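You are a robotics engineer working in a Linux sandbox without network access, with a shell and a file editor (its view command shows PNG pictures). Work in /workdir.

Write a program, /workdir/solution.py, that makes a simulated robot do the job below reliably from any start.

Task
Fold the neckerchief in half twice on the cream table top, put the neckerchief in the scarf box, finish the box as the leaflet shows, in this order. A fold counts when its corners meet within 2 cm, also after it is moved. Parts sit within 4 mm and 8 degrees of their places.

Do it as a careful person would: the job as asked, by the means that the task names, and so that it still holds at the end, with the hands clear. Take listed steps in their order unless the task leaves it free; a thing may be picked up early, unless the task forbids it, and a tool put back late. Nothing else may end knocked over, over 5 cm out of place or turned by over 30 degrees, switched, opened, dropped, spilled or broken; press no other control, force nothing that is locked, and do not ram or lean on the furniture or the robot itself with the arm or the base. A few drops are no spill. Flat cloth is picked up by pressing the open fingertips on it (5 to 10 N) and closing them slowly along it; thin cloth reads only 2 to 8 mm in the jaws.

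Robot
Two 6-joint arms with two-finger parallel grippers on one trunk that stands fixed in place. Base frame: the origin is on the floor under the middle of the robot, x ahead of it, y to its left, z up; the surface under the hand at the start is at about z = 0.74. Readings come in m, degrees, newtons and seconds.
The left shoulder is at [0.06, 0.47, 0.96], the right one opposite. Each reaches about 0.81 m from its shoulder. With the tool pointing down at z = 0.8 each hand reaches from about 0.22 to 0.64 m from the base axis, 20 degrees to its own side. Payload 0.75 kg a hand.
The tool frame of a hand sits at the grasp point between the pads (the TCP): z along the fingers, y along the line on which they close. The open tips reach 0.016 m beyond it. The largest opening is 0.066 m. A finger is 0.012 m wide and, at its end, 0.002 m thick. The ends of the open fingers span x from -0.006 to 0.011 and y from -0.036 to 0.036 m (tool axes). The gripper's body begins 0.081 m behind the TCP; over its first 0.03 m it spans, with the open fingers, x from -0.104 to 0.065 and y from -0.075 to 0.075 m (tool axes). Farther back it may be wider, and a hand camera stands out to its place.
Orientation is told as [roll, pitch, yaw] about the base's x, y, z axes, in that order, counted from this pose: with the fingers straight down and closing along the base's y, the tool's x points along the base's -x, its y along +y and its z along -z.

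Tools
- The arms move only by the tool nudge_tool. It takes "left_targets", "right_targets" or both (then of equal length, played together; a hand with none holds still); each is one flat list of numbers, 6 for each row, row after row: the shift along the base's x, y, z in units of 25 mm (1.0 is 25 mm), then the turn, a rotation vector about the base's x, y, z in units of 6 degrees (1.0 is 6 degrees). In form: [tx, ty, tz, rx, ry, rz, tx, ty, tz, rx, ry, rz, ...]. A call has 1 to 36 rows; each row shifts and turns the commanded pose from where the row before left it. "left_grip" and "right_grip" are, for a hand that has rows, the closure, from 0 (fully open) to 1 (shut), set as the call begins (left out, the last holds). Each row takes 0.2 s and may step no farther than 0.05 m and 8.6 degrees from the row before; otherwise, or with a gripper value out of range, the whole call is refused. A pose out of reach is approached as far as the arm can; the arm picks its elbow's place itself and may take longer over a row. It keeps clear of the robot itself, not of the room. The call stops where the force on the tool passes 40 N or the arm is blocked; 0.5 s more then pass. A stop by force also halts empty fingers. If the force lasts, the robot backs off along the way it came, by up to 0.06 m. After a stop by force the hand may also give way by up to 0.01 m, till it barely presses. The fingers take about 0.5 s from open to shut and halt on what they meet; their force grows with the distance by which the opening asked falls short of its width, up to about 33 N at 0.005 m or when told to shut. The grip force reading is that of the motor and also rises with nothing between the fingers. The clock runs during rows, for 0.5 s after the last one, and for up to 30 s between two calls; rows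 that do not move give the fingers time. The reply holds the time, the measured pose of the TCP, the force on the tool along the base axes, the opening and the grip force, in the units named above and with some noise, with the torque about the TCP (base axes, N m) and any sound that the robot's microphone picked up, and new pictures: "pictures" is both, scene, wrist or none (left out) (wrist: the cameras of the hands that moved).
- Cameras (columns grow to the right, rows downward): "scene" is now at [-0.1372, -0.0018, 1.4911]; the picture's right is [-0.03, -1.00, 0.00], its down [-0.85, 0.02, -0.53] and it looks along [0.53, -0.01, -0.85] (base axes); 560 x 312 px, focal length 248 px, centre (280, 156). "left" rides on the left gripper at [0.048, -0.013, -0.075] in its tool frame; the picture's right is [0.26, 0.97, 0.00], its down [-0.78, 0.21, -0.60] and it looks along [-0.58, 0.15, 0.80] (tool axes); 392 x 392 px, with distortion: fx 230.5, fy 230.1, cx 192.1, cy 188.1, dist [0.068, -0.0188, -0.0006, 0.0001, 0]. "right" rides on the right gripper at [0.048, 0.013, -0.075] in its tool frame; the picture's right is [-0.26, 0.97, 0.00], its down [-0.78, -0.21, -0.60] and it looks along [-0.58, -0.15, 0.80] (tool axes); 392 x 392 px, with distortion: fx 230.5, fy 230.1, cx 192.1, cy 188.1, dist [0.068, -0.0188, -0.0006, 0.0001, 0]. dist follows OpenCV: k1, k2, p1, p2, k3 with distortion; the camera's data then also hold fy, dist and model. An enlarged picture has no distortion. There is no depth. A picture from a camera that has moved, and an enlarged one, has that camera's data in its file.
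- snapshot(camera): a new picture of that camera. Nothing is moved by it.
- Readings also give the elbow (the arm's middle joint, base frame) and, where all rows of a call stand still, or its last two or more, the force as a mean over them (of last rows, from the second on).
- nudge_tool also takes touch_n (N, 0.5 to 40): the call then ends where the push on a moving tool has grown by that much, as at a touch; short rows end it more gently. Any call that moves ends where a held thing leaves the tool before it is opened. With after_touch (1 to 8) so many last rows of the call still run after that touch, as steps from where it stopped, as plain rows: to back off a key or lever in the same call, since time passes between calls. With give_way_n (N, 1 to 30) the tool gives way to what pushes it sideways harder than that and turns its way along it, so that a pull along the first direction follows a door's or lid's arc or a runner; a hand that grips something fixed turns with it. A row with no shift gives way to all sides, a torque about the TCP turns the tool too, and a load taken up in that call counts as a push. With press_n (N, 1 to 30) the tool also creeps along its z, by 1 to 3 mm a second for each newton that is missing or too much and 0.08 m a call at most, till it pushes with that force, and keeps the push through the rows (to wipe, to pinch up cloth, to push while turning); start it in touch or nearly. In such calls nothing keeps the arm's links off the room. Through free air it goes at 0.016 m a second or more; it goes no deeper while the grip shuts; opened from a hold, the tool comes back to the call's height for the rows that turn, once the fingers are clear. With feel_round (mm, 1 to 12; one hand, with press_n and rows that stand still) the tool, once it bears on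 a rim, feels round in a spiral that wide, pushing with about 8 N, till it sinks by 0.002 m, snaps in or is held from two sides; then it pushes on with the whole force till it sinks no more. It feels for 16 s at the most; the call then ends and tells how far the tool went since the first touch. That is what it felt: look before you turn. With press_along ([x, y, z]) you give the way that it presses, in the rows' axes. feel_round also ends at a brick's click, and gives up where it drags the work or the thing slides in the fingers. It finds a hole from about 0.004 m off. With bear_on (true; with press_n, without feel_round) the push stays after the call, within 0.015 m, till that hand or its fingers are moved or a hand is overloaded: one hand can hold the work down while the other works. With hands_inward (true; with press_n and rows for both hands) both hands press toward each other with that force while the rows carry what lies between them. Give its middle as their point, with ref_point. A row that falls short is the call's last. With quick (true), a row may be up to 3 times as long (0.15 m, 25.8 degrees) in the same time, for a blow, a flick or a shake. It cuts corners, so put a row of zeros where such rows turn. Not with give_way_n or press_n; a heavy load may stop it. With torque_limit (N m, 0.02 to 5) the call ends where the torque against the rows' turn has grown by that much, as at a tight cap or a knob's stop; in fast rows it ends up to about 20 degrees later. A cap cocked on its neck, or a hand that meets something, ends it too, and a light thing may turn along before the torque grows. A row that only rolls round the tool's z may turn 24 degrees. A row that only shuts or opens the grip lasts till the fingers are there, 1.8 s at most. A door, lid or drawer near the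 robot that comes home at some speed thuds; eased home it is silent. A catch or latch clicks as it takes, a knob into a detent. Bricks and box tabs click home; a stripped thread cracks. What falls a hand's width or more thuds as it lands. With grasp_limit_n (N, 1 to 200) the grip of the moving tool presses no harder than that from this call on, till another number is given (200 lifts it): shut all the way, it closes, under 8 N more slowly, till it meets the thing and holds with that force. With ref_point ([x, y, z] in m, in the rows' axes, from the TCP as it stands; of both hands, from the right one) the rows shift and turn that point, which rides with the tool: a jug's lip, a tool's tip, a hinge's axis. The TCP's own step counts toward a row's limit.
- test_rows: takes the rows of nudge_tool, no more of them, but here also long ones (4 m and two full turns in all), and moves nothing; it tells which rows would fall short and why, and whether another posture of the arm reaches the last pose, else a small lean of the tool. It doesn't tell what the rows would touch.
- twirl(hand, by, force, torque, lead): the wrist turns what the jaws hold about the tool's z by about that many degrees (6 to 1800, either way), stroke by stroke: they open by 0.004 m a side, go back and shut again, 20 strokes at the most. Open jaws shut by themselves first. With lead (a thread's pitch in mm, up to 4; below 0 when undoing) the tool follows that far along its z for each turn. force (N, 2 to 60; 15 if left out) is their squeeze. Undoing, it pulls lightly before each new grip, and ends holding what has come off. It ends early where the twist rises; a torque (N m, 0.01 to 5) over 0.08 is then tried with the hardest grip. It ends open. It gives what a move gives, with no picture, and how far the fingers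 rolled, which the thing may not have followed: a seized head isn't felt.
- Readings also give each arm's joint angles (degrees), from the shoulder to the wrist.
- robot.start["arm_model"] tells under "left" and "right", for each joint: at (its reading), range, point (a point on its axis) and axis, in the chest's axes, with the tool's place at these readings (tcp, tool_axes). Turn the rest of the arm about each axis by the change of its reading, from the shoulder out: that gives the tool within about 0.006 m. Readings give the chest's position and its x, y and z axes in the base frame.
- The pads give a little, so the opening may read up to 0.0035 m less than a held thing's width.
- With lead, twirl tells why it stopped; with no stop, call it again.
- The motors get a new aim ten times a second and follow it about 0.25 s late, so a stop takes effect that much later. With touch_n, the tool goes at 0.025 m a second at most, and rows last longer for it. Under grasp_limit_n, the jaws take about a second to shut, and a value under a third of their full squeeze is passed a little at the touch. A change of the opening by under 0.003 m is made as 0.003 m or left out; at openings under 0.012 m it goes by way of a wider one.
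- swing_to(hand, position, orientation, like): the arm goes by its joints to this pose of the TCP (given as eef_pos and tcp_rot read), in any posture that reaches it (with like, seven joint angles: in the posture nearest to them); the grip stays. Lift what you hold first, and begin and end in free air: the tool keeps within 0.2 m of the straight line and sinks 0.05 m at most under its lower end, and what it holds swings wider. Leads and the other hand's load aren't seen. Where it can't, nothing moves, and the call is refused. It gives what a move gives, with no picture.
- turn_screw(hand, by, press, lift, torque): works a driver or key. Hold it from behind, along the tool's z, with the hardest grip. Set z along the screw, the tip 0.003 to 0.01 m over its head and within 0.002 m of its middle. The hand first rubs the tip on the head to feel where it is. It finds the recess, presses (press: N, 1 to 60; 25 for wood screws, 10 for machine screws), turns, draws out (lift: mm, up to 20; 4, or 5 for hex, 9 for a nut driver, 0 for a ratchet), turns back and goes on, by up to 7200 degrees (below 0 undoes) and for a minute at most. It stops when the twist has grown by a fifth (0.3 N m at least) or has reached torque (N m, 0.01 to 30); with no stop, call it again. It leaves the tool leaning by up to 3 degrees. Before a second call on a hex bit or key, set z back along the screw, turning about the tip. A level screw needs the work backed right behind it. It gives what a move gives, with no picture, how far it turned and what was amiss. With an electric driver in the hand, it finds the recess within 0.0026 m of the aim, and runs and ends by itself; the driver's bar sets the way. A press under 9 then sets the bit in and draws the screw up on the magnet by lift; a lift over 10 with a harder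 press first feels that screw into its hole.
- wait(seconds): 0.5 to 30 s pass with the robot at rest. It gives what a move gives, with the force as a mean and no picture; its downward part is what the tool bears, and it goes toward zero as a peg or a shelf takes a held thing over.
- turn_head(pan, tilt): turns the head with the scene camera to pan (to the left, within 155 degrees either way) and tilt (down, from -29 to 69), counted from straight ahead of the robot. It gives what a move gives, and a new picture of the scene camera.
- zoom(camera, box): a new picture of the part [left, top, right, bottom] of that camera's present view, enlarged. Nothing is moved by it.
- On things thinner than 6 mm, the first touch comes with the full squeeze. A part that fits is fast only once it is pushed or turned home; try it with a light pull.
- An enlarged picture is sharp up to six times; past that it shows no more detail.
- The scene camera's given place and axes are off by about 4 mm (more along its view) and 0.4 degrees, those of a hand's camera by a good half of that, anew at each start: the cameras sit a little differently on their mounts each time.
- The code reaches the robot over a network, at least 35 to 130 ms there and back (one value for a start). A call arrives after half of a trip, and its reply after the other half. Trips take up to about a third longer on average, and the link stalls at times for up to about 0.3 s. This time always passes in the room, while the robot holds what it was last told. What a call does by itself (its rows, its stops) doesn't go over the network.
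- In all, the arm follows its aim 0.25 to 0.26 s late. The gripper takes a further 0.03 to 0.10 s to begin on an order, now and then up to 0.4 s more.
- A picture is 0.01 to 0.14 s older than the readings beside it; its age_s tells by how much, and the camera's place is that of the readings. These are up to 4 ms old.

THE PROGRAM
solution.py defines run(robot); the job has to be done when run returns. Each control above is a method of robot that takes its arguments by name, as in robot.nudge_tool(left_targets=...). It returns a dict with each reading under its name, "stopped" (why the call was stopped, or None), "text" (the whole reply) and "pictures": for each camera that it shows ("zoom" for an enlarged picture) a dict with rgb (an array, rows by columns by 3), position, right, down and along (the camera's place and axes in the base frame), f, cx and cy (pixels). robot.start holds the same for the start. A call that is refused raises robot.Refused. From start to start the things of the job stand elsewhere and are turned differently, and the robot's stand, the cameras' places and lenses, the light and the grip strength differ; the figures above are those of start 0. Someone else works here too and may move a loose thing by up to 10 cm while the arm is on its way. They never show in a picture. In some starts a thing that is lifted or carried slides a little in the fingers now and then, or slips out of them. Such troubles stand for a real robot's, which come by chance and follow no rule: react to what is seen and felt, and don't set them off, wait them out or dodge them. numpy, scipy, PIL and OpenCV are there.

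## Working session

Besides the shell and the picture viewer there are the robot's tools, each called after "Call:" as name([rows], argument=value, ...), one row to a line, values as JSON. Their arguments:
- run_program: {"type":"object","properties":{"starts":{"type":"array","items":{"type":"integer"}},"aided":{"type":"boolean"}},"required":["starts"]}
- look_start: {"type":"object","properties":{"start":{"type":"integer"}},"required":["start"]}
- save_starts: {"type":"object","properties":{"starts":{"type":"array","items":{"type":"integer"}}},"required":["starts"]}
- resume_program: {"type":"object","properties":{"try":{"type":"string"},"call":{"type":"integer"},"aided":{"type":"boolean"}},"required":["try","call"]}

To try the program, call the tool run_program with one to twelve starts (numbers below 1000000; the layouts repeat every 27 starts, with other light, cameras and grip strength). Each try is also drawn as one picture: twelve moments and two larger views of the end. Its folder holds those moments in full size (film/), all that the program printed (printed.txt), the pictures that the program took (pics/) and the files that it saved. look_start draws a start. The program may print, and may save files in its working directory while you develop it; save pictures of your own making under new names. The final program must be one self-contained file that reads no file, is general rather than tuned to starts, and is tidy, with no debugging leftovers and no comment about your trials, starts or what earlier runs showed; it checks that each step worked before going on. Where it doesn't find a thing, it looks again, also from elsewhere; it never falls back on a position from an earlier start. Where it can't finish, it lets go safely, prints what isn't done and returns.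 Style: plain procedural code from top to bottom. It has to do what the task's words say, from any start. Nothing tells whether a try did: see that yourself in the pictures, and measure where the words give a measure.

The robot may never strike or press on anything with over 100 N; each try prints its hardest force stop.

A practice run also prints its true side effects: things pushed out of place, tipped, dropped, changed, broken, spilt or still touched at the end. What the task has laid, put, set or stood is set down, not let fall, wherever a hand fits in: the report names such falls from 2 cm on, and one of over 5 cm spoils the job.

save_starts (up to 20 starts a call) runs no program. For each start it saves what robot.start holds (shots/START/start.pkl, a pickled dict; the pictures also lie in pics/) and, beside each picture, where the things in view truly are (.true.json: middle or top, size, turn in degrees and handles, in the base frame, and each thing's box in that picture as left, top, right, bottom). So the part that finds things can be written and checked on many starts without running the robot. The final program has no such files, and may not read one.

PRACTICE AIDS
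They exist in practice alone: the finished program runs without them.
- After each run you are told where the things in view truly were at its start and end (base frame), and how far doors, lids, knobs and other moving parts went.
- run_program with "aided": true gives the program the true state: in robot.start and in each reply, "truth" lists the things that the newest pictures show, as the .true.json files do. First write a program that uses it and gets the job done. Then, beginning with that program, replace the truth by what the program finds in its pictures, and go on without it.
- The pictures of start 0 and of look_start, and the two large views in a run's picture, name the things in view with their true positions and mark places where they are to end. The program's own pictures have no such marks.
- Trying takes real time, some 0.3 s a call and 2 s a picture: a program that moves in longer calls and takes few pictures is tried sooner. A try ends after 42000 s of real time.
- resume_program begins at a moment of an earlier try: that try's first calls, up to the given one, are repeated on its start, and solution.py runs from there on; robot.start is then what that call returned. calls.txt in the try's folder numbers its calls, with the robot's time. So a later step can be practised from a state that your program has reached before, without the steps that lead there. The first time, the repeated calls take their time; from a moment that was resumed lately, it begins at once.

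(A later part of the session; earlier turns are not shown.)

```bash
cd /workdir && cat dev/p4_gifts.py dev/p5_lid.py
```

```text
# ---------------------------------------------------------------- room for the hands

PLATE = [-0.325, 0.0, 0.0, 0.5, 1.0, 0.11]  # blocks: x, y, yaw, half length, half width, height


def carton_blocks(name):
    length, width, _ = SHAPES[name][0]
    if name == "box":
        return np.array([[*W["box"], length, width, BOX_HIGH]])
    return np.array([[*W["lid"], length, width, LID_HIGH], [*W["lid"], 0.04, 0.07, 0.052]])


def blocks_but(*skipped):
    """All that stands in the way, but for the named things."""
    blocks = [[PLATE]] + [carton_blocks(name) for name in SHAPES if name not in skipped]
    blocks += [[[*xy, 0, 0.017, 0.017, 0.035]] for name, xy in W["gifts"].items() if name not in skipped]
    blocks += [[[*xy, 0, 0.01, 0.01, W["cloth high"]]] for xy in W["cloth"] if "cloth" not in skipped]
    return np.vstack(blocks)


def clearance(points, blocks):
    """The least distance from the points to the blocks; below zero inside one."""
    d = np.asarray(points)[:, None] - np.c_[blocks[:, :2], W["table"] + blocks[:, 5]]
    c, s = heading(blocks[:, 2])
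    out = np.stack([abs(d[..., 0] * c + d[..., 1] * s) - blocks[:, 3],
                    abs(d[..., 1] * c - d[..., 0] * s) - blocks[:, 4], d[..., 2]], -1)
    return float((np.linalg.norm(np.maximum(out, 0), axis=-1) + np.minimum(out.max(-1), 0)).min())


def gripper_points(T, width):
    fingers = [[x, side * (width / 2 + 0.002 + 0.3 * back), TIP - back] for back in (0, 0.012, 0.025, 0.045, 0.07)
               for side in (-1, 1) for x in (-0.006 - 0.1 * back, 0.008 + 0.1 * back)]
    body = [[x, y, -0.081] for x, y in ((0.02, -0.075), (0.02, 0.075), (-0.02, -0.075), (-0.02, 0.075),
                                        (0.06, -0.02), (0.06, 0.02), (0.03, 0.0))]
    return apply(T, fingers + body + [[-0.104, -0.03, -0.105], [-0.104, 0.03, -0.105]])


def touch_down(hand, force=3.0, **options):
    return still([hand], 4, press_n=force, press_along=[0, 0, -1], **options)


def lift(hands, by, **options):
    return glide({hand: [shifted(pose(hand), UP * by)] for hand in hands}, step=0.015, **options)


def back_off(hand, by):
    """Draws the fingers back along their own line."""
    glide({hand: [shifted(pose(hand), -by * pose(hand)[:3, 2])]}, step=0.015)


def over_all(hand, goal, **options):
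    """Takes the empty hand to a pose by a way that passes over everything on the table."""
    for T in (pose(hand), goal):
        short = W["table"] + 0.11 - apply(T, [0, 0, TIP])[2]
        high = shifted(T, UP * short)
        if short > 0.01 and reaches(hand, high):
            swing({hand: high}, step=0.035)
    swing({hand: goal}, step=0.03, **options)


# ---------------------------------------------------------------- the gifts

GIFT_SQUEEZE = 15
POCKET_ROW, POCKET_TOP, POCKET_FLOOR = 0.123, 0.016, 0.004


def grip_pose(place, grip, height=0.0):
    """The tool's pose on a gift that stands at place; grip: the yaw from the gift's own, and the lean."""
    return tool_pose(above(place, 0.017 + height), place[2] + grip[0], grip[1], depth=TIP - 0.003)


def grip_width(name, grip):
    return GIFTS[name][0][0 if round(grip[0] / 90) % 2 else 1]


def pose_cost(hand, T, width, blocks, room):
    """How awkward a pose over the table is; None if the hand cannot take it and come to it along its fingers."""
    q = solve_arm(hand, T)
    if q is None or not reaches(hand, shifted(T, -0.06 * T[:3, 2])) or not reaches(hand, shifted(T, UP * 0.04)):
        return None
    return 0.4 * abs(q[5]) + 300 * max(room - clearance(gripper_points(T, width), blocks), 0)


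def plan_grip(hand, name, place, turns, leans, height=0.0):
    """The best grip among these turns and leans, with its cost; the grip is None if there is none."""
    blocks, best = blocks_but(name, *["box", "cloth"] * (height > 0)), (None, np.inf)
    for yaw in turns:
        for lean in leans:
            grip = yaw, lean if abs(wrap(place[2] + yaw - outward(hand, place))) < 90 else -lean
            cost = pose_cost(hand, grip_pose(place, grip, height), grip_width(name, grip) + 0.02, blocks, 0.006)
            if cost is not None:
                cost += abs(grip[1]) / 20 + abs(wrap(yaw, 90)) / 10
                best = min(best, (grip, cost), key=lambda choice: choice[1])
                break
    return best


def any_grip(hand, name, place, height=0.0):
    return plan_grip(hand, name, place, range(0, 360, 15), range(0, 61, 6), height)


def holds(hand, width):
    return width - 0.005 < opening(hand) < width + 0.003


def take_gift(hand, name, place, grip, height=0.0):
    """Looks at the gift from close by and grips it. Gives the gift's frame in the tool's, or None."""
    width = grip_width(name, grip)
    T = grip_pose(place, grip, height)
    over_all(hand, shifted(T, -0.06 * T[:3, 2]), grips={hand: JAWS}, rest=2, pictures="wrist")
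    seen = gift_in(hand_view(hand), name, place, 0.012, height)
    period = 90 if GIFTS[name][0][0] == GIFTS[name][0][1] else 180
    if seen is None or abs(wrap(seen[2] - place[2], period)) > 20:
        return None
    place = np.r_[seen[:2], place[2] + wrap(seen[2] - place[2], period)]
    T = grip_pose(place, grip, height)
    near = shifted(T, -0.03 * T[:3, 2])
    glide({hand: [near]}, step=0.015, rest=1, grips={hand: width + 0.02 + 0.0004 * abs(wrap(grip[0], 90))})
    settle({hand: near})
    glide({hand: [T]}, step=0.01, rest=1)
    settle({hand: T}, 0.0015)
    note("at grip", (pose(hand) - T)[:3, 3] * 1000)
    still([hand], 5, {hand: 0}, grasp_limit_n=GIFT_SQUEEZE)
    note("gripped", opening(hand), W["reply"][hand + "_gripper_force"], (pose(hand) - T)[:3, 3] * 1000)
    askew = abs(wrap(grip[0], 90)) > 20 and width < opening(hand) < np.hypot(*GIFTS[name][0][:2])
    if not holds(hand, width) and not askew:
        still([hand], 3, {hand: min(opening(hand) + 0.02, JAWS)})
        back_off(hand, 0.06)
        return None
    if holds(hand, width):                  # the jaws have turned it square to themselves, and centred it
        place[2] += wrap(grip[0], 90)
    held = np.linalg.inv(pose(hand)) @ flat_frame(place, height)
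    held[1, 3] = 0.0
    return held


def low_path(hand, name, held, now, goal):
    """Poses that carry a gift upright from the frame `now` to just over its goal (x, y, yaw), no higher than need be."""
    size, blocks = GIFTS[name][0], blocks_but(name)
    start = np.r_[now[:2, 3], bearing(now[:, 0])]
    roll = [wrap(bearing(np.cross((flat_frame(place) @ np.linalg.inv(held))[:3, 1], UP)) - outward(hand, place))
            for place in (start, goal)]
    spin = roll[1] - roll[0] + outward(hand, goal) - outward(hand, start)
    count = int(max(dist(start[:2], goal[:2]) / 0.02, abs(spin) / 7)) + 2
    places = np.linspace(start, [goal[0], goal[1], start[2] + spin], count)
    heights = []
    for place in places:
        points = np.vstack([apply(flat_frame(place), block(*size[:2], 0, 0.01)),
                            gripper_points(flat_frame(place) @ np.linalg.inv(held), size[0])])
        height = 0.014
        while height < 0.12 and clearance(points + UP * height, blocks) < 0.014:
            height += 0.005
        heights.append(height)
    heights = [max(height - 0.012 * max(abs(i - k) - 1, 0) for k, height in enumerate(heights)) for i in range(count)]
    return [flat_frame(place, height) @ np.linalg.inv(held) for place, height in zip(places, heights)]


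def carry_gift(hand, name, held, goal):
    """Carries the gift to just over its goal; False if it has left the fingers."""
    path = low_path(hand, name, held, pose(hand) @ held, goal)
    for poses in (path[:1], path[1:]):
        glide({hand: poses}, step=0.021, rest=1)
        settle({hand: poses[-1]}, 0.005, 1)
        if opening(hand) < GIFTS[name][0][1] - 0.006:
            return False
    return True


def set_down(hand, held, place, height=0.0):
    """Lowers what the hand holds till it stands, and lets go."""
    goal = flat_frame(place, height) @ np.linalg.inv(held)
    glide({hand: [shifted(goal, UP * 0.006)]}, step=0.008, rest=1)
    settle({hand: shifted(goal, UP * 0.006)}, 0.003, 2)
    for _ in range(3):
        high = pose(hand)[2, 3] - goal[2, 3]
        if high > 0.001:
            glide({hand: [shifted(pose(hand), -UP * (high + 0.001))]}, step=0.005, rest=1)
    note("set down", ((pose(hand) @ held) - flat_frame(place, height))[:3, 3] * 1000)
    still([hand], 3, {hand: min(opening(hand) + 0.016, JAWS)})
    back_off(hand, 0.06)


def free_spot(hand, name, place, grip, price):
    """The place on bare table, clear of all else, to which the hand can carry the gift at the lowest price(xy)."""
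    blocks, y = blocks_but(name), table_middle()
    spots = [(price(xy), xy) for xy in np.mgrid[0.26:0.63:0.02, y - 0.6:y + 0.61:0.02].reshape(2, -1).T
             if 0.24 < dist(xy, shoulder(hand)[:2]) < 0.68]
    spots = [(cost + 60 * max(0.06 - room, 0), xy) for cost, xy in spots if cost < np.inf
             for room in [clearance([above(xy, 0.0)], blocks)] if room > 0.035]
    square = np.r_[place[:2], place[2] + wrap(grip[0], 90)]
    held = np.linalg.inv(grip_pose(place, grip)) @ flat_frame(square)
    choices = []
    for cost, xy in sorted(spots, key=lambda spot: spot[0])[:40]:
        for yaw in range(0, 360, 45):
            awkward = pose_cost(hand, flat_frame([*xy, yaw]) @ np.linalg.inv(held), GIFTS[name][0][0] + 0.016, blocks, 0.015)
            if awkward is not None:
                choices.append((cost + awkward, (*xy, yaw)))
    for _, goal in sorted(choices)[:60]:
        if reaches(hand, *low_path(hand, name, held, flat_frame(square), goal), margin=1.0):
            return np.array(goal)
    return None


def move_gift(hand, name, place, price, height=0.0):
    """Moves a gift to a free spot of the table."""
    grip = any_grip(hand, name, place, height)[0]
    goal = None if grip is None else free_spot(hand, name, place, grip, price)
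    note("move", hand, name, place, grip, goal)
    if goal is None:
        raise Trouble(f"the {name} cannot be reached")
    held = take_gift(hand, name, place, grip, height)
    if held is not None and carry_gift(hand, name, held, goal):
        set_down(hand, held, goal)


def locate_gift(name):
    """The place of a gift that the last survey has found, and the height of what it stands on."""
    xy = W["gifts"].get(name)
    if xy is not None:
        view = look_at([above(xy, 0.015)], 0.04)
        place = gift_in(view, name, xy, 0.02)
        if place is not None:
            return place, 0.0
    return None, 0.0


def in_cloth_zone(xy, margin=0.0):
    return xy[0] < 0.69 + margin and abs(xy[1] - cloth_middle()) < 0.29 + margin


def clear_the_table():
    """Moves the gifts that stand where the cloth is to be spread to one side."""
    for attempt in range(14):
        survey()
        inside = [name for name, xy in W["gifts"].items() if in_cloth_zone(xy)]
        if not inside:
            return
        name = sorted(inside, key=lambda name: W["gifts"][name][0])[attempt // 7 % len(inside)]
        place, height = locate_gift(name)
        if place is None:
            continue
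        hand = min(HANDS, key=lambda hand: any_grip(hand, name, place, height)[1] + 1.5 * (hand == "left"))
        move_gift(hand, name, place, lambda xy: np.inf if in_cloth_zone(xy, 0.03) else
                  3 * dist(xy, place[:2]) + 20 * max(dist(xy, shoulder(hand)[:2]) - 0.53, 0), height)
    raise Trouble("the table could not be cleared for the cloth")


def pocket_place(name):
    return np.r_[apply(flat_frame(W["box"]), [POCKET_ROW, GIFTS[name][3], 0])[:2], W["box"][2] + 90]


def push_home(hand, held, goal, rim, home):
    """Sets what the hand holds over its seat, whose rim and floor are at these heights, and pushes it in."""
    def height():
        return (pose(hand) @ held)[2, 3] - W["table"]

    def off(tag):  # DEV
        T = np.linalg.inv(flat_frame(goal)) @ pose(hand) @ held  # DEV
        note(tag, T[:3, 3] * 1000, np.degrees(turn_of(T[:3, :3])), W["reply"][hand + "_ft_force"], opening(hand))  # DEV
    for room, within in ((0.011, 0.0015), (0.004, 0.0008)):
        over = flat_frame(goal, rim + room) @ np.linalg.inv(held)
        glide({hand: [over]}, step=0.008, rest=1)
        settle({hand: over}, within, 3)
    off("over")
    still([hand], 8, press_n=8)
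    off("pressed")
    if abs(height() - rim) < 0.003:
        still([hand], 5, press_n=8, feel_round=4)
        off("felt")
    for force in (11, 14, 17):
        before = height()
        if home + 0.0015 < before < rim - 0.003:
            still([hand], 8, press_n=force)
            off("more")
        if before - height() < 0.0007 and before < home + 0.004:
            break
    return height() < home + 0.006


def seat_gift(name, place, grip):
    """Takes the gift with upright fingers and pushes it into its pocket; puts it back if it won't go in."""
    hand = "right"
    held = take_gift(hand, name, place, grip)
    goal = np.r_[pocket_place(name)[:2], W["box"][2] + (90 if name == "scent bottle" else 0) - grip[0]]
    if held is None or not carry_gift(hand, name, held, goal):
        return
    if push_home(hand, held, goal, POCKET_TOP, POCKET_FLOOR):
        still([hand], 3, {hand: opening(hand) + 0.008})
        back_off(hand, 0.06)
    elif carry_gift(hand, name, held, place):
        set_down(hand, held, place)


def is_seated(name):
    """Whether the head camera shows the gift down in its pocket."""
    length, width, high = GIFTS[name][0]
    pocket, sunk = pocket_place(name), POCKET_TOP - 0.002
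    view = look_at([above(pocket, 0.025)], 0.04)
    for _, xy, pixels in gift_patches(view, name)[:2]:
        place, miss = fit_gift(view, (length, width, high + POCKET_FLOOR - sunk), xy, pixels, sunk)
        note("seated?", name, place - pocket, miss)
        if dist(place[:2], pocket[:2]) < 0.004 and miss < 1.3:
            return True
    return False


def pack_gift(name):
    size = GIFTS[name][0]
    for attempt in range(12):
        survey()
        box = locate_carton("box")[0]
        if box is None:
            continue
        W["box"] = box
        if is_seated(name):
            return
        place, height = locate_gift(name)
        if place is None:
            continue
        turns = (0, 90, 180, 270) if size[0] == size[1] else (0, 180) if name == "scent bottle" else (90, 270)
        grip, cost = plan_grip("right", name, place, turns, [0])
        note("pack", name, place, grip, cost)
        if cost < 2.0 and height == 0:
            seat_gift(name, place, grip)
        elif any_grip("right", name, place, height)[1] < 3.0:
            move_gift("right", name, place, lambda xy: 5 * dist(xy, (0.42, W["box"][1] + 0.22)), height)
        else:
            move_gift("left", name, place, lambda xy: 15 * dist(xy, (0.33, -0.02)), height)
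    raise Trouble(f"the {name} is not in its pocket")


# ---------------------------------------------------------------- the lid

RIBBON, KNOT = 0.025, 0.027                 # widths; the knot's is along the lid's long side
LID_HOME = BOX_HIGH + 0.002 - LID_HIGH      # height of the lid's rim when it sits on the box


def lid_marks(eye):
    """Points on the edges of the lid's navy fields that show well from `eye`, and points just inside these."""
    length, width, _ = SHAPES["lid"][0]
    marks = [(x, RIBBON / 2, 0, 1) for x in np.arange(0.03, length - 0.01, 0.008)]
    marks += [(RIBBON / 2, y, 1, 0) for y in np.arange(0.08, width - 0.005, 0.006)]
    marks += [(x, width, 0, -1) for x in np.arange(0.025, length - 0.01, 0.012)]
    marks += [(length, y, -1, 0) for y in np.arange(0.025, width - 0.01, 0.012)]
    marks = np.vstack([np.array(marks) * [a, b, a, b] for a in (1, -1) for b in (1, -1)])
    outer = (abs(marks[:, :2]) == [length, width]).any(1)
    marks = marks[~outer | (((eye[:2] - marks[:, :2]) * marks[:, 2:]).sum(1) > 0)]
    top = np.full(len(marks), LID_HIGH)
    return np.c_[marks[:, :2], top], np.c_[marks[:, :2] + 0.001 * marks[:, 2:], top]


def fit_lid(view, T, spread, reaches_px):
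    """The lid's frame, from a guess T and the spread of its errors (turns, shifts); None if it isn't there."""
    red, blue, _ = colour(view)
    rgb = view["rgb"] / W[view["camera"]]["tint"]
    points, inner = lid_marks(apply(np.linalg.inv(T), view["T"][:3, 3]))
    x = np.zeros(6)
    for reach in reaches_px:
        pixels = project(view, apply(nudged(T, x), points))
        normal = project(view, apply(nudged(T, x), inner)) - pixels
        along = project(view, apply(nudged(T, x), points + np.cross(inner - points, UP))) - pixels
        along /= np.linalg.norm(along, axis=1, keepdims=True)
        normal -= along * (normal * along).sum(1, keepdims=True)
        normal /= np.linalg.norm(normal, axis=1, keepdims=True)
        steps = np.arange(-reach - 3, reach + 3.01, 0.5)
        lines = pixels[:, None] + normal[:, None] * steps[:, None]
        blueness, warmth, inside = sample(blue - red, lines), sample(rgb[..., 0] - 0.5 * rgb[..., 2], lines), in_picture(view, lines)
        fits = (blueness[:, 12:] > 0.35) & (blueness[:, :-12] < 0.15) & (warmth[:, :-12] > 0.15) & inside[:, 12:] & inside[:, :-12]
        fall = (warmth[:, 5:-7] - warmth[:, 7:-5]) * fits
        found = np.flatnonzero(fall.max(1) > 0.02)
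        if len(found) < 25:
            return None
        best = fall[found] * (fall[found] > 0.6 * fall[found].max(1, keepdims=True))
        best *= abs(np.arange(fall.shape[1]) - fall[found].argmax(1)[:, None]) < 5
        seen = pixels[found] + normal[found] * (best @ steps[6:-6] / best.sum(1))[:, None]

        def misses(x):
            return ((project(view, apply(nudged(T, x), points[found])) - seen) * normal[found]).sum(1)
        x = least_squares(lambda x: np.r_[misses(x), x / spread], x, loss="soft_l1", f_scale=reach / 6, x_scale=spread).x
    note("fit_lid", view["camera"], len(found), "%.2f" % np.median(abs(misses(x))), np.degrees(x[:3]), x[3:] * 1000)
    return nudged(T, x) if np.median(abs(misses(x))) < 0.7 else None


def over_box(xy):
    return clearance([above(xy, 0.0)], carton_blocks("box")) < 0.11


def locate_lid():
    """The lid's frame wherever it lies, on the table or on the box; None if it isn't seen."""
    place = find_carton("lid", look())
    if place is None:
        return None
    view = look_at(carton_corners("lid", place), 0.05)
    if not over_box(place):
        return fit_lid(view, flat_frame(place), [1e-4, 1e-4, 0.1, 0.01, 0.01, 1e-4], (15, 8, 4, 3))
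    middle = on_level(view, project(view, above(place, LID_HIGH)), LID_HIGH + LID_HOME)
    return fit_lid(view, flat_frame([*middle[:2], place[2]], LID_HOME), [0.1, 0.1, 0.1, 0.02, 0.02, 0.015], (20, 10, 5, 3))


def lid_in_hand(hand, held, spread=(0.05, 0.005, 0.03, 0.004, 0.004, 0.001)):
    """The lid's frame in the tool's, as the hand's camera shows it; None if it isn't where it should be."""
    view = hand_view(hand)
    dump("lid", (view, pose(hand) @ held))
    T = fit_lid(view, pose(hand) @ held, spread, (20, 10, 5, 3))
    return None if T is None else np.linalg.inv(pose(hand)) @ T


def knot_grips(hand, lid):
    """The tool's poses on the knot that the arm can take, best first."""
    poses = []
    for yaw in (90, -90):
        for lean in (0, 10, -10, 20, -20, 30, -30):
            T = lid @ tool_pose([0, 0, LID_HIGH + 0.005 + 0.00015 * abs(lean)], yaw, lean)
            if reaches(hand, T) and reaches(hand, shifted(T, UP * 0.07)):
                poses.append((abs(lean) / 10 + abs(solve_arm(hand, T)[5]), T))
                break
    return [T for _, T in sorted(poses, key=lambda choice: choice[0])]


def take_lid(hand, lid, T):
    """Grips the lid by its knot. Gives the lid's frame in the tool's, or None."""
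    grip = np.linalg.inv(lid) @ T
    over_all(hand, shifted(T, UP * 0.06), grips={hand: 0.05}, rest=2, pictures="wrist")
    seen = lid_in_hand(hand, np.linalg.inv(pose(hand)) @ lid, (0.003, 0.003, 0.02, 0.004, 0.004, 0.002))
    if seen is None or gap(pose(hand) @ seen, lid)[0] > 0.01:
        return None
    T = pose(hand) @ seen @ grip
    glide({hand: [shifted(T, UP * 0.025)]}, step=0.015, rest=1)
    settle({hand: shifted(T, UP * 0.025)})
    glide({hand: [T]}, step=0.008, rest=1)
    settle({hand: T}, 0.0015)
    still([hand], 5, {hand: 0}, grasp_limit_n=30)
    note("knot", opening(hand), W["reply"][hand + "_gripper_force"])
    if not holds(hand, KNOT):
        still([hand], 3, {hand: 0.05})
        back_off(hand, 0.06)
        return None
    return np.linalg.inv(grip)


def carry_lid(hand, held, frames, step=0.02):
    """Takes the lid through these frames. Gives its frame in the tool's, seen anew, or None if it is gone."""
    glide({hand: [T @ np.linalg.inv(held) for T in frames]}, step=step, rest=2, pictures="wrist")
    if not holds(hand, KNOT):
        return None
    seen = lid_in_hand(hand, held)
    return held if seen is None else seen


def lid_to_middle(hand, held):
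    """Lays the lid, lengthwise like the box, on the middle of the table, where both hands reach it."""
    lid = pose(hand) @ held
    start = np.r_[lid[:2, 3], bearing(lid[:, 0])]
    goal = np.array([0.355, max(0.0, W["box"][1] + 0.29), 0.0])
    yaw = outward(hand, start) + wrap(bearing(np.cross(pose(hand)[:3, 1], UP)) - outward(hand, start))
    goal[2] = start[2] + (wrap(-start[2], 180) if hand == "right" else -90 - yaw if yaw < 45 else 90 - yaw)
    if hand == "right":
        frames = [flat_frame(place, max(lid[2, 3] - W["table"], BOX_HIGH) + 0.018) for place in (start, goal)]
    else:                                   # it turns where it is clear of the robot
        first, last = np.r_[0.41, start[1:]], np.array([0.41, (start[1] + goal[1]) / 2, goal[2]])
        frames = [flat_frame(place, 0.025) for place in (start, first, (first + last) / 2, last, goal)]
    held = carry_lid(hand, held, frames)
    if held is not None:
        set_down(hand, held, goal)


def put_lid_on(held):
    hand = "right"
    lid = pose(hand) @ held
    start = np.r_[lid[:2, 3], bearing(lid[:, 0])]
    goal = np.r_[W["box"][:2], start[2] + wrap(W["box"][2] - start[2], 180)]
    held = carry_lid(hand, held, [flat_frame(start, BOX_HIGH + 0.022), flat_frame(goal, BOX_HIGH + 0.018)])
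    if held is None:
        return
    if push_home(hand, held, goal, BOX_HIGH, LID_HOME):
        still([hand], 3, {hand: 0.045})
        back_off(hand, 0.06)
    else:
        lid_to_middle(hand, held)


def close_box():
    for attempt in range(10):
        survey()
        lid = locate_lid()
        if lid is None:
            continue
        place = lid[:2, 3]
        note("lid", lid[:3, 3], np.degrees(lid[2, :2]))
        if over_box(place) and abs(lid[2, 3] - W["table"] - LID_HOME) < 0.007 and lid[2, 2] > np.cos(np.radians(1.6)):
            return
        hand = "right" if dist(place, shoulder("right")[:2]) < 0.62 and knot_grips("right", lid) else "left"
        if not knot_grips(hand, lid):
            raise Trouble("the lid cannot be reached")
        box = locate_carton("box")[0] if hand == "right" and not over_box(place) else None
        held = take_lid(hand, lid, knot_grips(hand, lid)[0])
        if held is not None and box is not None:
            W["box"] = box
            put_lid_on(held)
        elif held is not None:
            lid_to_middle(hand, held)
    raise Trouble("the lid is not on the box")
```

```bash
cd /workdir && cat dev/p6_print.py dev/p8_dev.py dev/x_util.py dev/m_x.py dev/m_y.py dev/m_g.py dev/build.py
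```

```text
# ---------------------------------------------------------------- reading the neckerchief's print

CLOTH = 0.39                                # length of a side
LYING = 0.002                               # height of the cloth's upper face on the table
CELL = 0.002


def ink_of_print(u, v):
    """The print at the distances u and v from two edges: 1 is white, 0 red and -1 blue."""
    inside = np.minimum(np.minimum(u, CLOTH - u), np.minimum(v, CLOTH - v))
    i, j = np.round((u - CLOTH / 2) / 0.03), np.round((v - CLOTH / 2) / 0.03)
    off = abs(u - CLOTH / 2 - 0.03 * i) + abs(v - CLOTH / 2 - 0.03 * j)
    dots = np.where((i + j) % 2, off < 0.008, 0.6 * (off < 0.0035)) * (inside > 0.06)
    return dots + (abs(inside - 0.0172) < 0.0033) - 1.0 * (abs(inside - 0.0455) < 0.0055)


def soft_print(blur):
    """The blurred print, one cell a millimetre."""
    if ("print", blur) not in W:
        u, v = (np.mgrid[:round(CLOTH * 1000), :round(CLOTH * 1000)] + 0.5) / 1000
        W["print", blur] = cv2.GaussianBlur(ink_of_print(u, v).astype(np.float32), (0, 0), blur * 1000)
    return W["print", blur]


def cloth_plan(view, low, high, height=LYING, cell=CELL):
    """The inks that a picture shows between two corners of the table, redrawn from above."""
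    fine, seen = plan_of(view, low, np.asarray(high) + 1e-6, height, cell / 2)
    red, blue, light = colour(view, fine, 0.5)
    if view["camera"] != "scene":           # the black fingers hide what is behind them
        seen &= cv2.dilate(((light < -1.1) & (red < 0.3) & (blue < 0.3)).astype(np.uint8), np.ones((5, 5))) == 0
    ink = np.clip((0.8 - red) / 0.6, 0, 1) * np.clip((0.28 - blue) / 0.08, -1, 1)
    rows, columns = np.array(ink.shape) // 2 * 2
    ink, red, seen, dark = (cv2.resize(part[:rows, :columns].astype(np.float32), (columns // 2, rows // 2), interpolation=cv2.INTER_AREA)
                            for part in (ink * seen, cloth_red(view, fine) & seen, seen, light < -0.9))
    return {"ink": ink, "red": red > 0.5, "seen": seen > 0.9, "dark": dark, "low": np.asarray(low) + cell / 4, "cell": cell}


def plan_at(plan, points, blur):
    """The blurred ink at these points of the table, and how well they are seen."""
    if blur not in plan:
        plan[blur] = [cv2.GaussianBlur(plan[part].astype(np.float32), (0, 0), blur / plan["cell"]) for part in ("ink", "seen")]
    return [map_coordinates(part, ((points - plan["low"]) / plan["cell"]).T, order=1) for part in plan[blur]]


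def print_misses(plan, sheet, uv, blur):
    """How the plan differs from the print at the cloth points uv, laid out by sheet = (corner, way of u, way of v)."""
    ink, seen = plan_at(plan, on_sheet(sheet, uv), blur)
    due = map_coordinates(soft_print(blur + 0.0003), uv.T * 1000 - 0.5, order=1, mode="nearest")
    return (ink - seen * due) / max(np.linalg.norm(seen * due), 1e-3) + (seen.mean() < 0.4) / np.sqrt(len(uv))


def on_sheet(sheet, uv):
    return sheet[0] + np.asarray(uv, float) @ sheet[1:]


def patch(u_range, v_range):
    return np.mgrid[u_range[0]:u_range[1]:0.0025, v_range[0]:v_range[1]:0.0025].reshape(2, -1).T


def fit_print(plan, sheet, uv, blurs=(0.003, 0.0015)):
    """Shifts, turns and shears the sheet till its print matches the plan at uv; gives it with what is left over."""
    middle = uv.mean(0)

    def laid(x):
        ways = np.array([heading(x[2]) * x[4], heading(x[3]) * x[5]])
        return np.vstack([x[:2] - middle @ ways, ways])
    x = np.r_[on_sheet(sheet, middle), bearing(sheet[1]), bearing(sheet[2]), 1.0, 1.0]
    for blur in blurs:
        x = least_squares(lambda x: np.r_[print_misses(plan, laid(x), uv, blur), 2.0 * (x[4:] - 1)], x,
                          x_scale=[1e-3, 1e-3, 1.0, 1.0, 0.02, 0.02], max_nfev=12).x
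    return laid(x), float((print_misses(plan, laid(x), uv, blurs[-1]) ** 2).sum())


CORNER_PATCH = patch((0.006, 0.085), (0.006, 0.085))


def find_corners(plan, limit=0.5):
    """The cloth's corners that lie flat and in sight, clearest first: (sheet, how badly the print matches)."""
    ink = cv2.GaussianBlur(plan["ink"], (0, 0), 0.002 / plan["cell"])
    reach = int(0.1 / plan["cell"])
    grid = np.stack(np.mgrid[-reach:reach + 1, -reach:reach + 1], -1) * plan["cell"]
    halves = {1: [], -1: []}
    for angle in range(0, 360, 6):
        for side, misses in halves.items():
            u, v = grid @ heading(angle), grid @ heading(angle + 90 * side)
            used = ((v > 0.005) & (v < np.minimum(u, 0.062)) & (u < 0.085)).astype(np.float32)
            due = used * map_coordinates(soft_print(0.0023), [u * 1000, v * 1000], order=1, mode="nearest")
            misses.append(1 + (cv2.filter2D(ink * ink, -1, used) - 2 * cv2.filter2D(ink, -1, due)) / (due ** 2).sum())
    first, second = np.array(halves[1]), np.array(halves[-1])
    both = np.array([first + np.roll(second, -k, 0) + 0.02 * abs(k - 15) for k in range(12, 19)])
    best = both.min((0, 1)) / 2
    fits = []
    while best.min() < limit + 0.25 and len(fits) < 8:
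        i, j = np.unravel_index(best.argmin(), best.shape)
        k, angle = np.unravel_index(both[:, :, i, j].argmin(), both.shape[:2])
        sheet = np.array([plan["low"] + plan["cell"] * np.array([i, j]), heading(6 * angle), heading(6 * (angle + 12 + k))])
        fits.append(fit_print(plan, sheet, CORNER_PATCH))
        cv2.circle(best, (int(j), int(i)), int(0.035 / plan["cell"]), 9.0, -1)
    corners = []
    for sheet, miss in sorted(fits, key=lambda fit: fit[1]):
        if miss < limit and abs(sheet[1] @ sheet[2]) < 0.42 and all(dist(sheet[0], other[0]) > 0.025 for other, _ in corners):
            corners.append((sheet, miss))
    return corners


NODES = np.linspace(0.03, CLOTH - 0.03, 7)  # the print is followed from node to node


def node_patch(node):
    return patch(*np.clip(NODES[list(node), None] + [-0.045, 0.045], [0.006, 0.08], [CLOTH - 0.08, CLOTH - 0.006]))


def follow_print(plan, corner):
    """How the cloth lies as far as its print can be followed from a corner: a sheet for each node (i, j)."""
    sheets, waiting, tried = {}, [(0.0, (0, 0), corner)], []
    while waiting:
        waiting.sort(key=lambda entry: -entry[0])
        _, node, guess = waiting.pop()
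        if node in sheets or tried.count(node) > 1:
            continue
        tried.append(node)
        sheet, miss = fit_print(plan, guess, node_patch(node), (0.004, 0.002))
        uv = NODES[list(node)]
        if miss < 0.3 and dist(on_sheet(sheet, uv), on_sheet(guess, uv)) < 0.01 and abs(sheet[1] @ sheet[2]) < 0.45:
            sheets[node] = sheet
            waiting += [(miss, (node[0] + i, node[1] + j), sheet) for i, j in ((1, 0), (0, 1), (-1, 0), (0, -1))
                        if 0 <= node[0] + i < len(NODES) and 0 <= node[1] + j < len(NODES)]
    return sheets


def flat_part(plan):
    """The largest part of the cloth that can be followed from one of its corners."""
    best = {}
    for corner, _ in find_corners(plan, 0.4):
        if all(dist(on_sheet(sheet, NODES[list(node)]), corner[0]) > 0.06 for node, sheet in best.items()):
            best = max(best, follow_print(plan, corner), key=len)
    return best


def by_edges(sheets):
    """The same sheets four times, told from each edge in turn; the next edge begins where this one ends."""
    edges = [sheets]
    for _ in range(3):
        edges.append({(j, len(NODES) - 1 - i): np.array([on_sheet(sheet, (CLOTH, 0)), sheet[2], -sheet[1]])
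                      for (i, j), sheet in edges[-1].items()})
    return edges


def cloth_middle():
    """The y on which the cloth is spread: between box and lid, and as nearly ahead of the robot as can be."""
    return W["cloth middle"]


def see_cloth():
    """The plan of the table's middle, from the head camera."""
    low, high = np.array([0.2, cloth_middle() - 0.3]), np.array([0.68, cloth_middle() + 0.3])
    view = look_at([above((x, y), 0.0) for x in (low[0] + 0.02, high[0]) for y in (low[1], high[1])], 0.0)
    plan = cloth_plan(view, low, high)
    plan["view"] = view  # DEV
    return plan


def cloth_outline(plan):
    """The outline of the largest piece of cloth in the plan, as cells and as a filled mask."""
    filled = np.zeros(plan["red"].shape, np.uint8)
    closed = cv2.morphologyEx(plan["red"].astype(np.uint8), cv2.MORPH_CLOSE, np.ones((5, 5)))
    outlines = cv2.findContours(closed, cv2.RETR_EXTERNAL, cv2.CHAIN_APPROX_NONE)[0]
    if not outlines or max(map(cv2.contourArea, outlines)) * plan["cell"] ** 2 < 0.002:
        raise Trouble("the neckerchief is not in sight")
    outline = max(outlines, key=cv2.contourArea)
    return outline[:, 0, ::-1], cv2.drawContours(filled, [outline], -1, 1, -1)


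def edge_spots(plan, way):
    """Places where the white stripe runs along the cloth's outline, farthest in this way first: (xy, way of the stripe)."""
    filled = cloth_outline(plan)[1]
    depth = cv2.distanceTransform(filled, cv2.DIST_L2, 5) * plan["cell"]
    cells = np.argwhere((depth > 0.011) & (depth < 0.021))
    white = np.maximum(plan["ink"], 0) * (depth > 0.004)
    steps = np.linspace(-0.022, 0.022, 12)[:, None] / plan["cell"]
    ways = COMPASS[:18]
    lines = [np.moveaxis(cells[:, None] + steps * along, -1, 0) for along in ways]
    stripe = np.array([map_coordinates(white, line, order=1).mean(1) for line in lines])
    on_cloth = np.array([np.minimum(map_coordinates(depth, line, order=1).min(1) / 0.006, 1) for line in lines])
    scores = 0.05 * np.minimum(stripe / 0.6, 1) + 0.03 * on_cloth + cells @ way * plan["cell"]
    spots = []
    for k in np.argsort(-scores.max(0)):
        xy = plan["low"] + cells[k] * plan["cell"]
        if len(spots) < 8 and all(dist(xy, other) > 0.03 for other, _ in spots):
            spots.append((xy, ways[scores[:, k].argmax()]))
    return spots


# ======== development only
import pickle, base64, zlib, time
np.set_printoptions(precision=3, suppress=True, linewidth=200)
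LOG = open("log.txt", "w")
CALLS = [0]
def note(*a):
    print("%.0f #%d" % (W["reply"]["time_s"], CALLS[0]), *a, file=LOG, flush=True)
class Tap:
    def __init__(self, robot): self._r = robot; self.start = robot.start; self.Refused = robot.Refused
    def __getattr__(self, name):
        def call(**kw):
            r = getattr(self._r, name)(**kw); CALLS[0] += 1
            if r.get("truth"):
                for t in r["truth"]: TRUTH[t["name"] + ("" if "centre" in t else " top")] = t
            if r.get("stopped") and "as much as was asked" not in r["stopped"] or "short" in r["text"]:
                note("!!", name, r.get("stopped"), [l for l in r["text"].split("\n") if "short" in l])
            for l in r["text"].split("\n"):
                if "sound" in l or "hear" in l: note("~~", l)
            return r
        return call
TRUTH = {}
def mark(name):
    pickle.dump(({k: v for k, v in W.items() if k != "robot" and isinstance(k, str)}, CALLS[0]), open("mark_%s.pkl" % name, "wb"))
    note("MARK", name, CALLS[0])
def dump(name, obj):
    pickle.dump((obj, {k: v for k, v in W.items() if k != "robot" and isinstance(k, str)}, dict(TRUTH)), open("%03d_%s.pkl" % (CALLS[0], name), "wb"))
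def begin(robot):
    if STATE:
        st = robot.start
        key = min(STATE, key=lambda k: abs(k[-1] - st.get("time_s", k[-1])) + (np.abs(np.array(k[:-1]) - st["left_joint angles"]).sum() if "left_joint angles" in st else 0))
        state, n = pickle.loads(zlib.decompress(base64.b64decode(STATE[key])))
        W.update(state); W["robot"] = Tap(robot); CALLS[0] = n; W["reply"]["pictures"] = {}
        if "left_eef_pos" in robot.start: W["reply"] = robot.start
        note("resumed", n, list(st)[:6]); look()
        return False
    W.update(robot=Tap(robot), reply=robot.start, table=0.74, scene={"mount": np.eye(4)})
    load_arms(robot.start)
    return True
def oc(tag=''):
    look()
    if 'neckerchief' not in TRUTH: return None
    t=TRUTH['neckerchief']; note(tag,np.array(t['own_corners']).ravel(),t['lies_open']); return np.array(t['own_corners'])
def st(tag,h):
    r=W['reply']; note(tag,tips(h),r[h+'_ft_force'],r[h+'_grip_width'],r[h+'_gripper_force'])
PEEK=[0]
def peek(tag,hands):
    if PEEK[0]:
        for h in hands: dump("peek_%s_%s"%(tag,h),hand_view(h))
def meet(tag):
    c=oc(tag)
    if c is not None:
        d=sorted((round(1000*dist(c[i],c[j])),i,j) for i in range(4) for j in range(i)); note(tag,'MEET',d[:2],'max',d[-1][0])
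    return c
OFFSET={'left':0,'right':0}
def hanging(tag):
    c=oc()
    if c is None: return
    for h in HANDS:
        t=tips(h); k=np.argsort(abs(c[:,1]-t[1]))[:2]; note(tag,h,k,[(c[i]-t)*1000 for i in sorted(k)])
OPT={}
import os
def pick(options):
    k=len(os.listdir('/workdir/runs')); note('PICK',k,options[k%len(options)]); return options[k%len(options)]
C0=[None]
def drawn(tag):
    c=oc()
    if c is not None and C0[0] is not None: note('DRAWN',tag,((c-C0[0])[:,1]*1000).round())
SHOTS=[]
def zone(V, c=(.42, 0), b=.25): V.append(look_at([above(c, 0)], b))
def brief(tag,h,t0):
    r=W['reply']
    note(tag,'dt %.1f'%(r['time_s']-t0),'z %.4f'%tips(h)[2],'tilt %.1f %.1f'%tuple(np.degrees(pose(h)[2,[1,0]])),'fz',r[h+'_ft_force'][2],'w',r[h+'_grip_width'],'F',r[h+'_gripper_force'])
def crop(v): return {'rgb':cv2.resize(v['rgb'][10:290,56:336],(312,312))}
def guarded(f):
    def run(robot):
        V=[]; begin(robot)
        try: f(V)
        except Exception as e:
            import traceback; note('EXC',' | '.join(l.strip() for l in traceback.format_exc().split('\n') if '~' not in l and '^' not in l)[-420:])
        dump('x',V)
    return run
R=78
OPT.update(slide=.028,layB=[(.235,.195,R,(12,15)),(.155,.17,R+4,(12,15)),(.08,.13,R,(14,15)),(.038,.09,(R-22,R-8),(14,15)),(.018,.055,(R-44,R-16),(12,13)),(.006,.03,(R-62,R-22),(10,11)),(0,.018,(R-72,R-28),(10,10))])
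def read_fold():
    plan=see_cloth()
    if 'MOCK' in globals():
        globals().update(close_look=lambda h,p,xy:xy,edge_step=lambda *a:(0,.008,.003),square_of=lambda p,w:(np.array([.46,.02]),40),cloth_ends=lambda *a:.095,slide=lambda *a:0); return plan,np.array([.451,-.049]),np.array([0,1.]),np.array([.265,-.045])
    edge=[e for e in by_edges(flat_part(plan)) if (3,0) in e and (3,2) in e][0]; sh=edge_middle(plan,edge); fold=edge[3,2]
    al=unit(sh[1])*np.sign(sh[1][1]); rim=on_sheet(sh,(CLOTH/2,0)); inner=on_sheet(fold,(CLOTH/2,NODES[2])); spine=inner+unit(fold[2])*cloth_ends(plan,inner,fold[2])
    return plan,rim,al,spine
def uv(tag,way):
    c=oc()
    if c is not None: c=c[:,:2]-c[:,:2].mean(0); note('UV',tag,(c@heading(way)*1000).round(),(c@heading(way-90)*1000).round())
@guarded
def run(V):
    W['box']=np.array([.388,-.4364,0]); lay_out(); park(*HANDS)
    plan,rim,al,spine=read_fold(); ok=second_fold(plan,rim,spine,heading(bearing(al)-90)); note('ok',ok)
    if opening('right')<.01: still(HANDS,3,dict.fromkeys(HANDS,.04))
    park(*HANDS); meet('fold2'); uv('fold2',40); plan=see_cloth(); V.append(plan['view']); mark('fold2')
    if ok:
        PEEK[0]=1; ways=scoop_fold(plan,40); meet('scooped')
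        if ways: note('ok',draw_into_box(*ways)); park('right'); meet('boxed'); uv('boxed',90); V.append(look_at([above((.36,-.436),0)],.16)); mark('boxed')
OPT.update(draw=[(.075,.2,.06,135,45),(.085,.11,.075,135,45),(.085,.0,.07,135,45),(.02,-.06,.06,115,35),(-.06,-.08,.045,100,15),(-.118,-.088,.022,90,0)])
def uv(tag,way):
    c=oc()
    if c is not None: c=c[:,:2]-c[:,:2].mean(0); note('UV',tag,(c@heading(way)*1000).round(),(c@heading(way-90)*1000).round())
@guarded
def run(V):
    global SHOTS; SHOTS=V
    leave_fold('left'); park('left'); meet('left off')
    note('ok',draw_into_box(130)); park('right'); meet('boxed'); uv('boxed',0); V.append(look_at([above((.36,-.436),0)],.16)); mark('boxed')
def run(robot):
    V=[]
    try:
        if begin(robot): calibrate(); mark('cal')
        W['middle']=W['box'][1]+.385; W['cloth high']=.05
        clear_the_table(); mark('clear'); note(W['gifts'])
        for name in GIFTS:
            pack_gift(name)
        park(*HANDS); V.append(look_at([above(W['box'][:2]+[.12,.12],.03),above(W['box'][:2]+[.12,-.12],.03)],.02))
    except Exception as e:
        import traceback; note('EXC',traceback.format_exc()[-600:])
    dump('x',V)
"""build.py main_file [mark.pkl] : concatenates dev/p*.py + main into solution.py"""
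import sys,glob,zlib,base64,pickle
parts=sorted(glob.glob('/workdir/dev/p[1-7]*.py'))+['/workdir/dev/p8_dev.py']
src=''.join(open(p).read() for p in parts)
st={}
for f in sys.argv[2:]:
    b=open(f,'rb').read(); s,n=pickle.loads(b); print(f.split('/')[-2],'resume at call',n)
    s={k:v for k,v in s.items() if k!='overview'}; s['reply']={k:v for k,v in s['reply'].items() if k!='pictures'}
    st[tuple(s['reply']['left_joint angles'])+(s['reply']['time_s'],)]=base64.b64encode(zlib.compress(pickle.dumps((s,n)))).decode()
src+="STATE = %r\n"%st+open("/workdir/dev/x_util.py").read()+open(sys.argv[1]).read()
compile(src,'solution.py','exec')
open('/workdir/solution.py','w').write(src)
```

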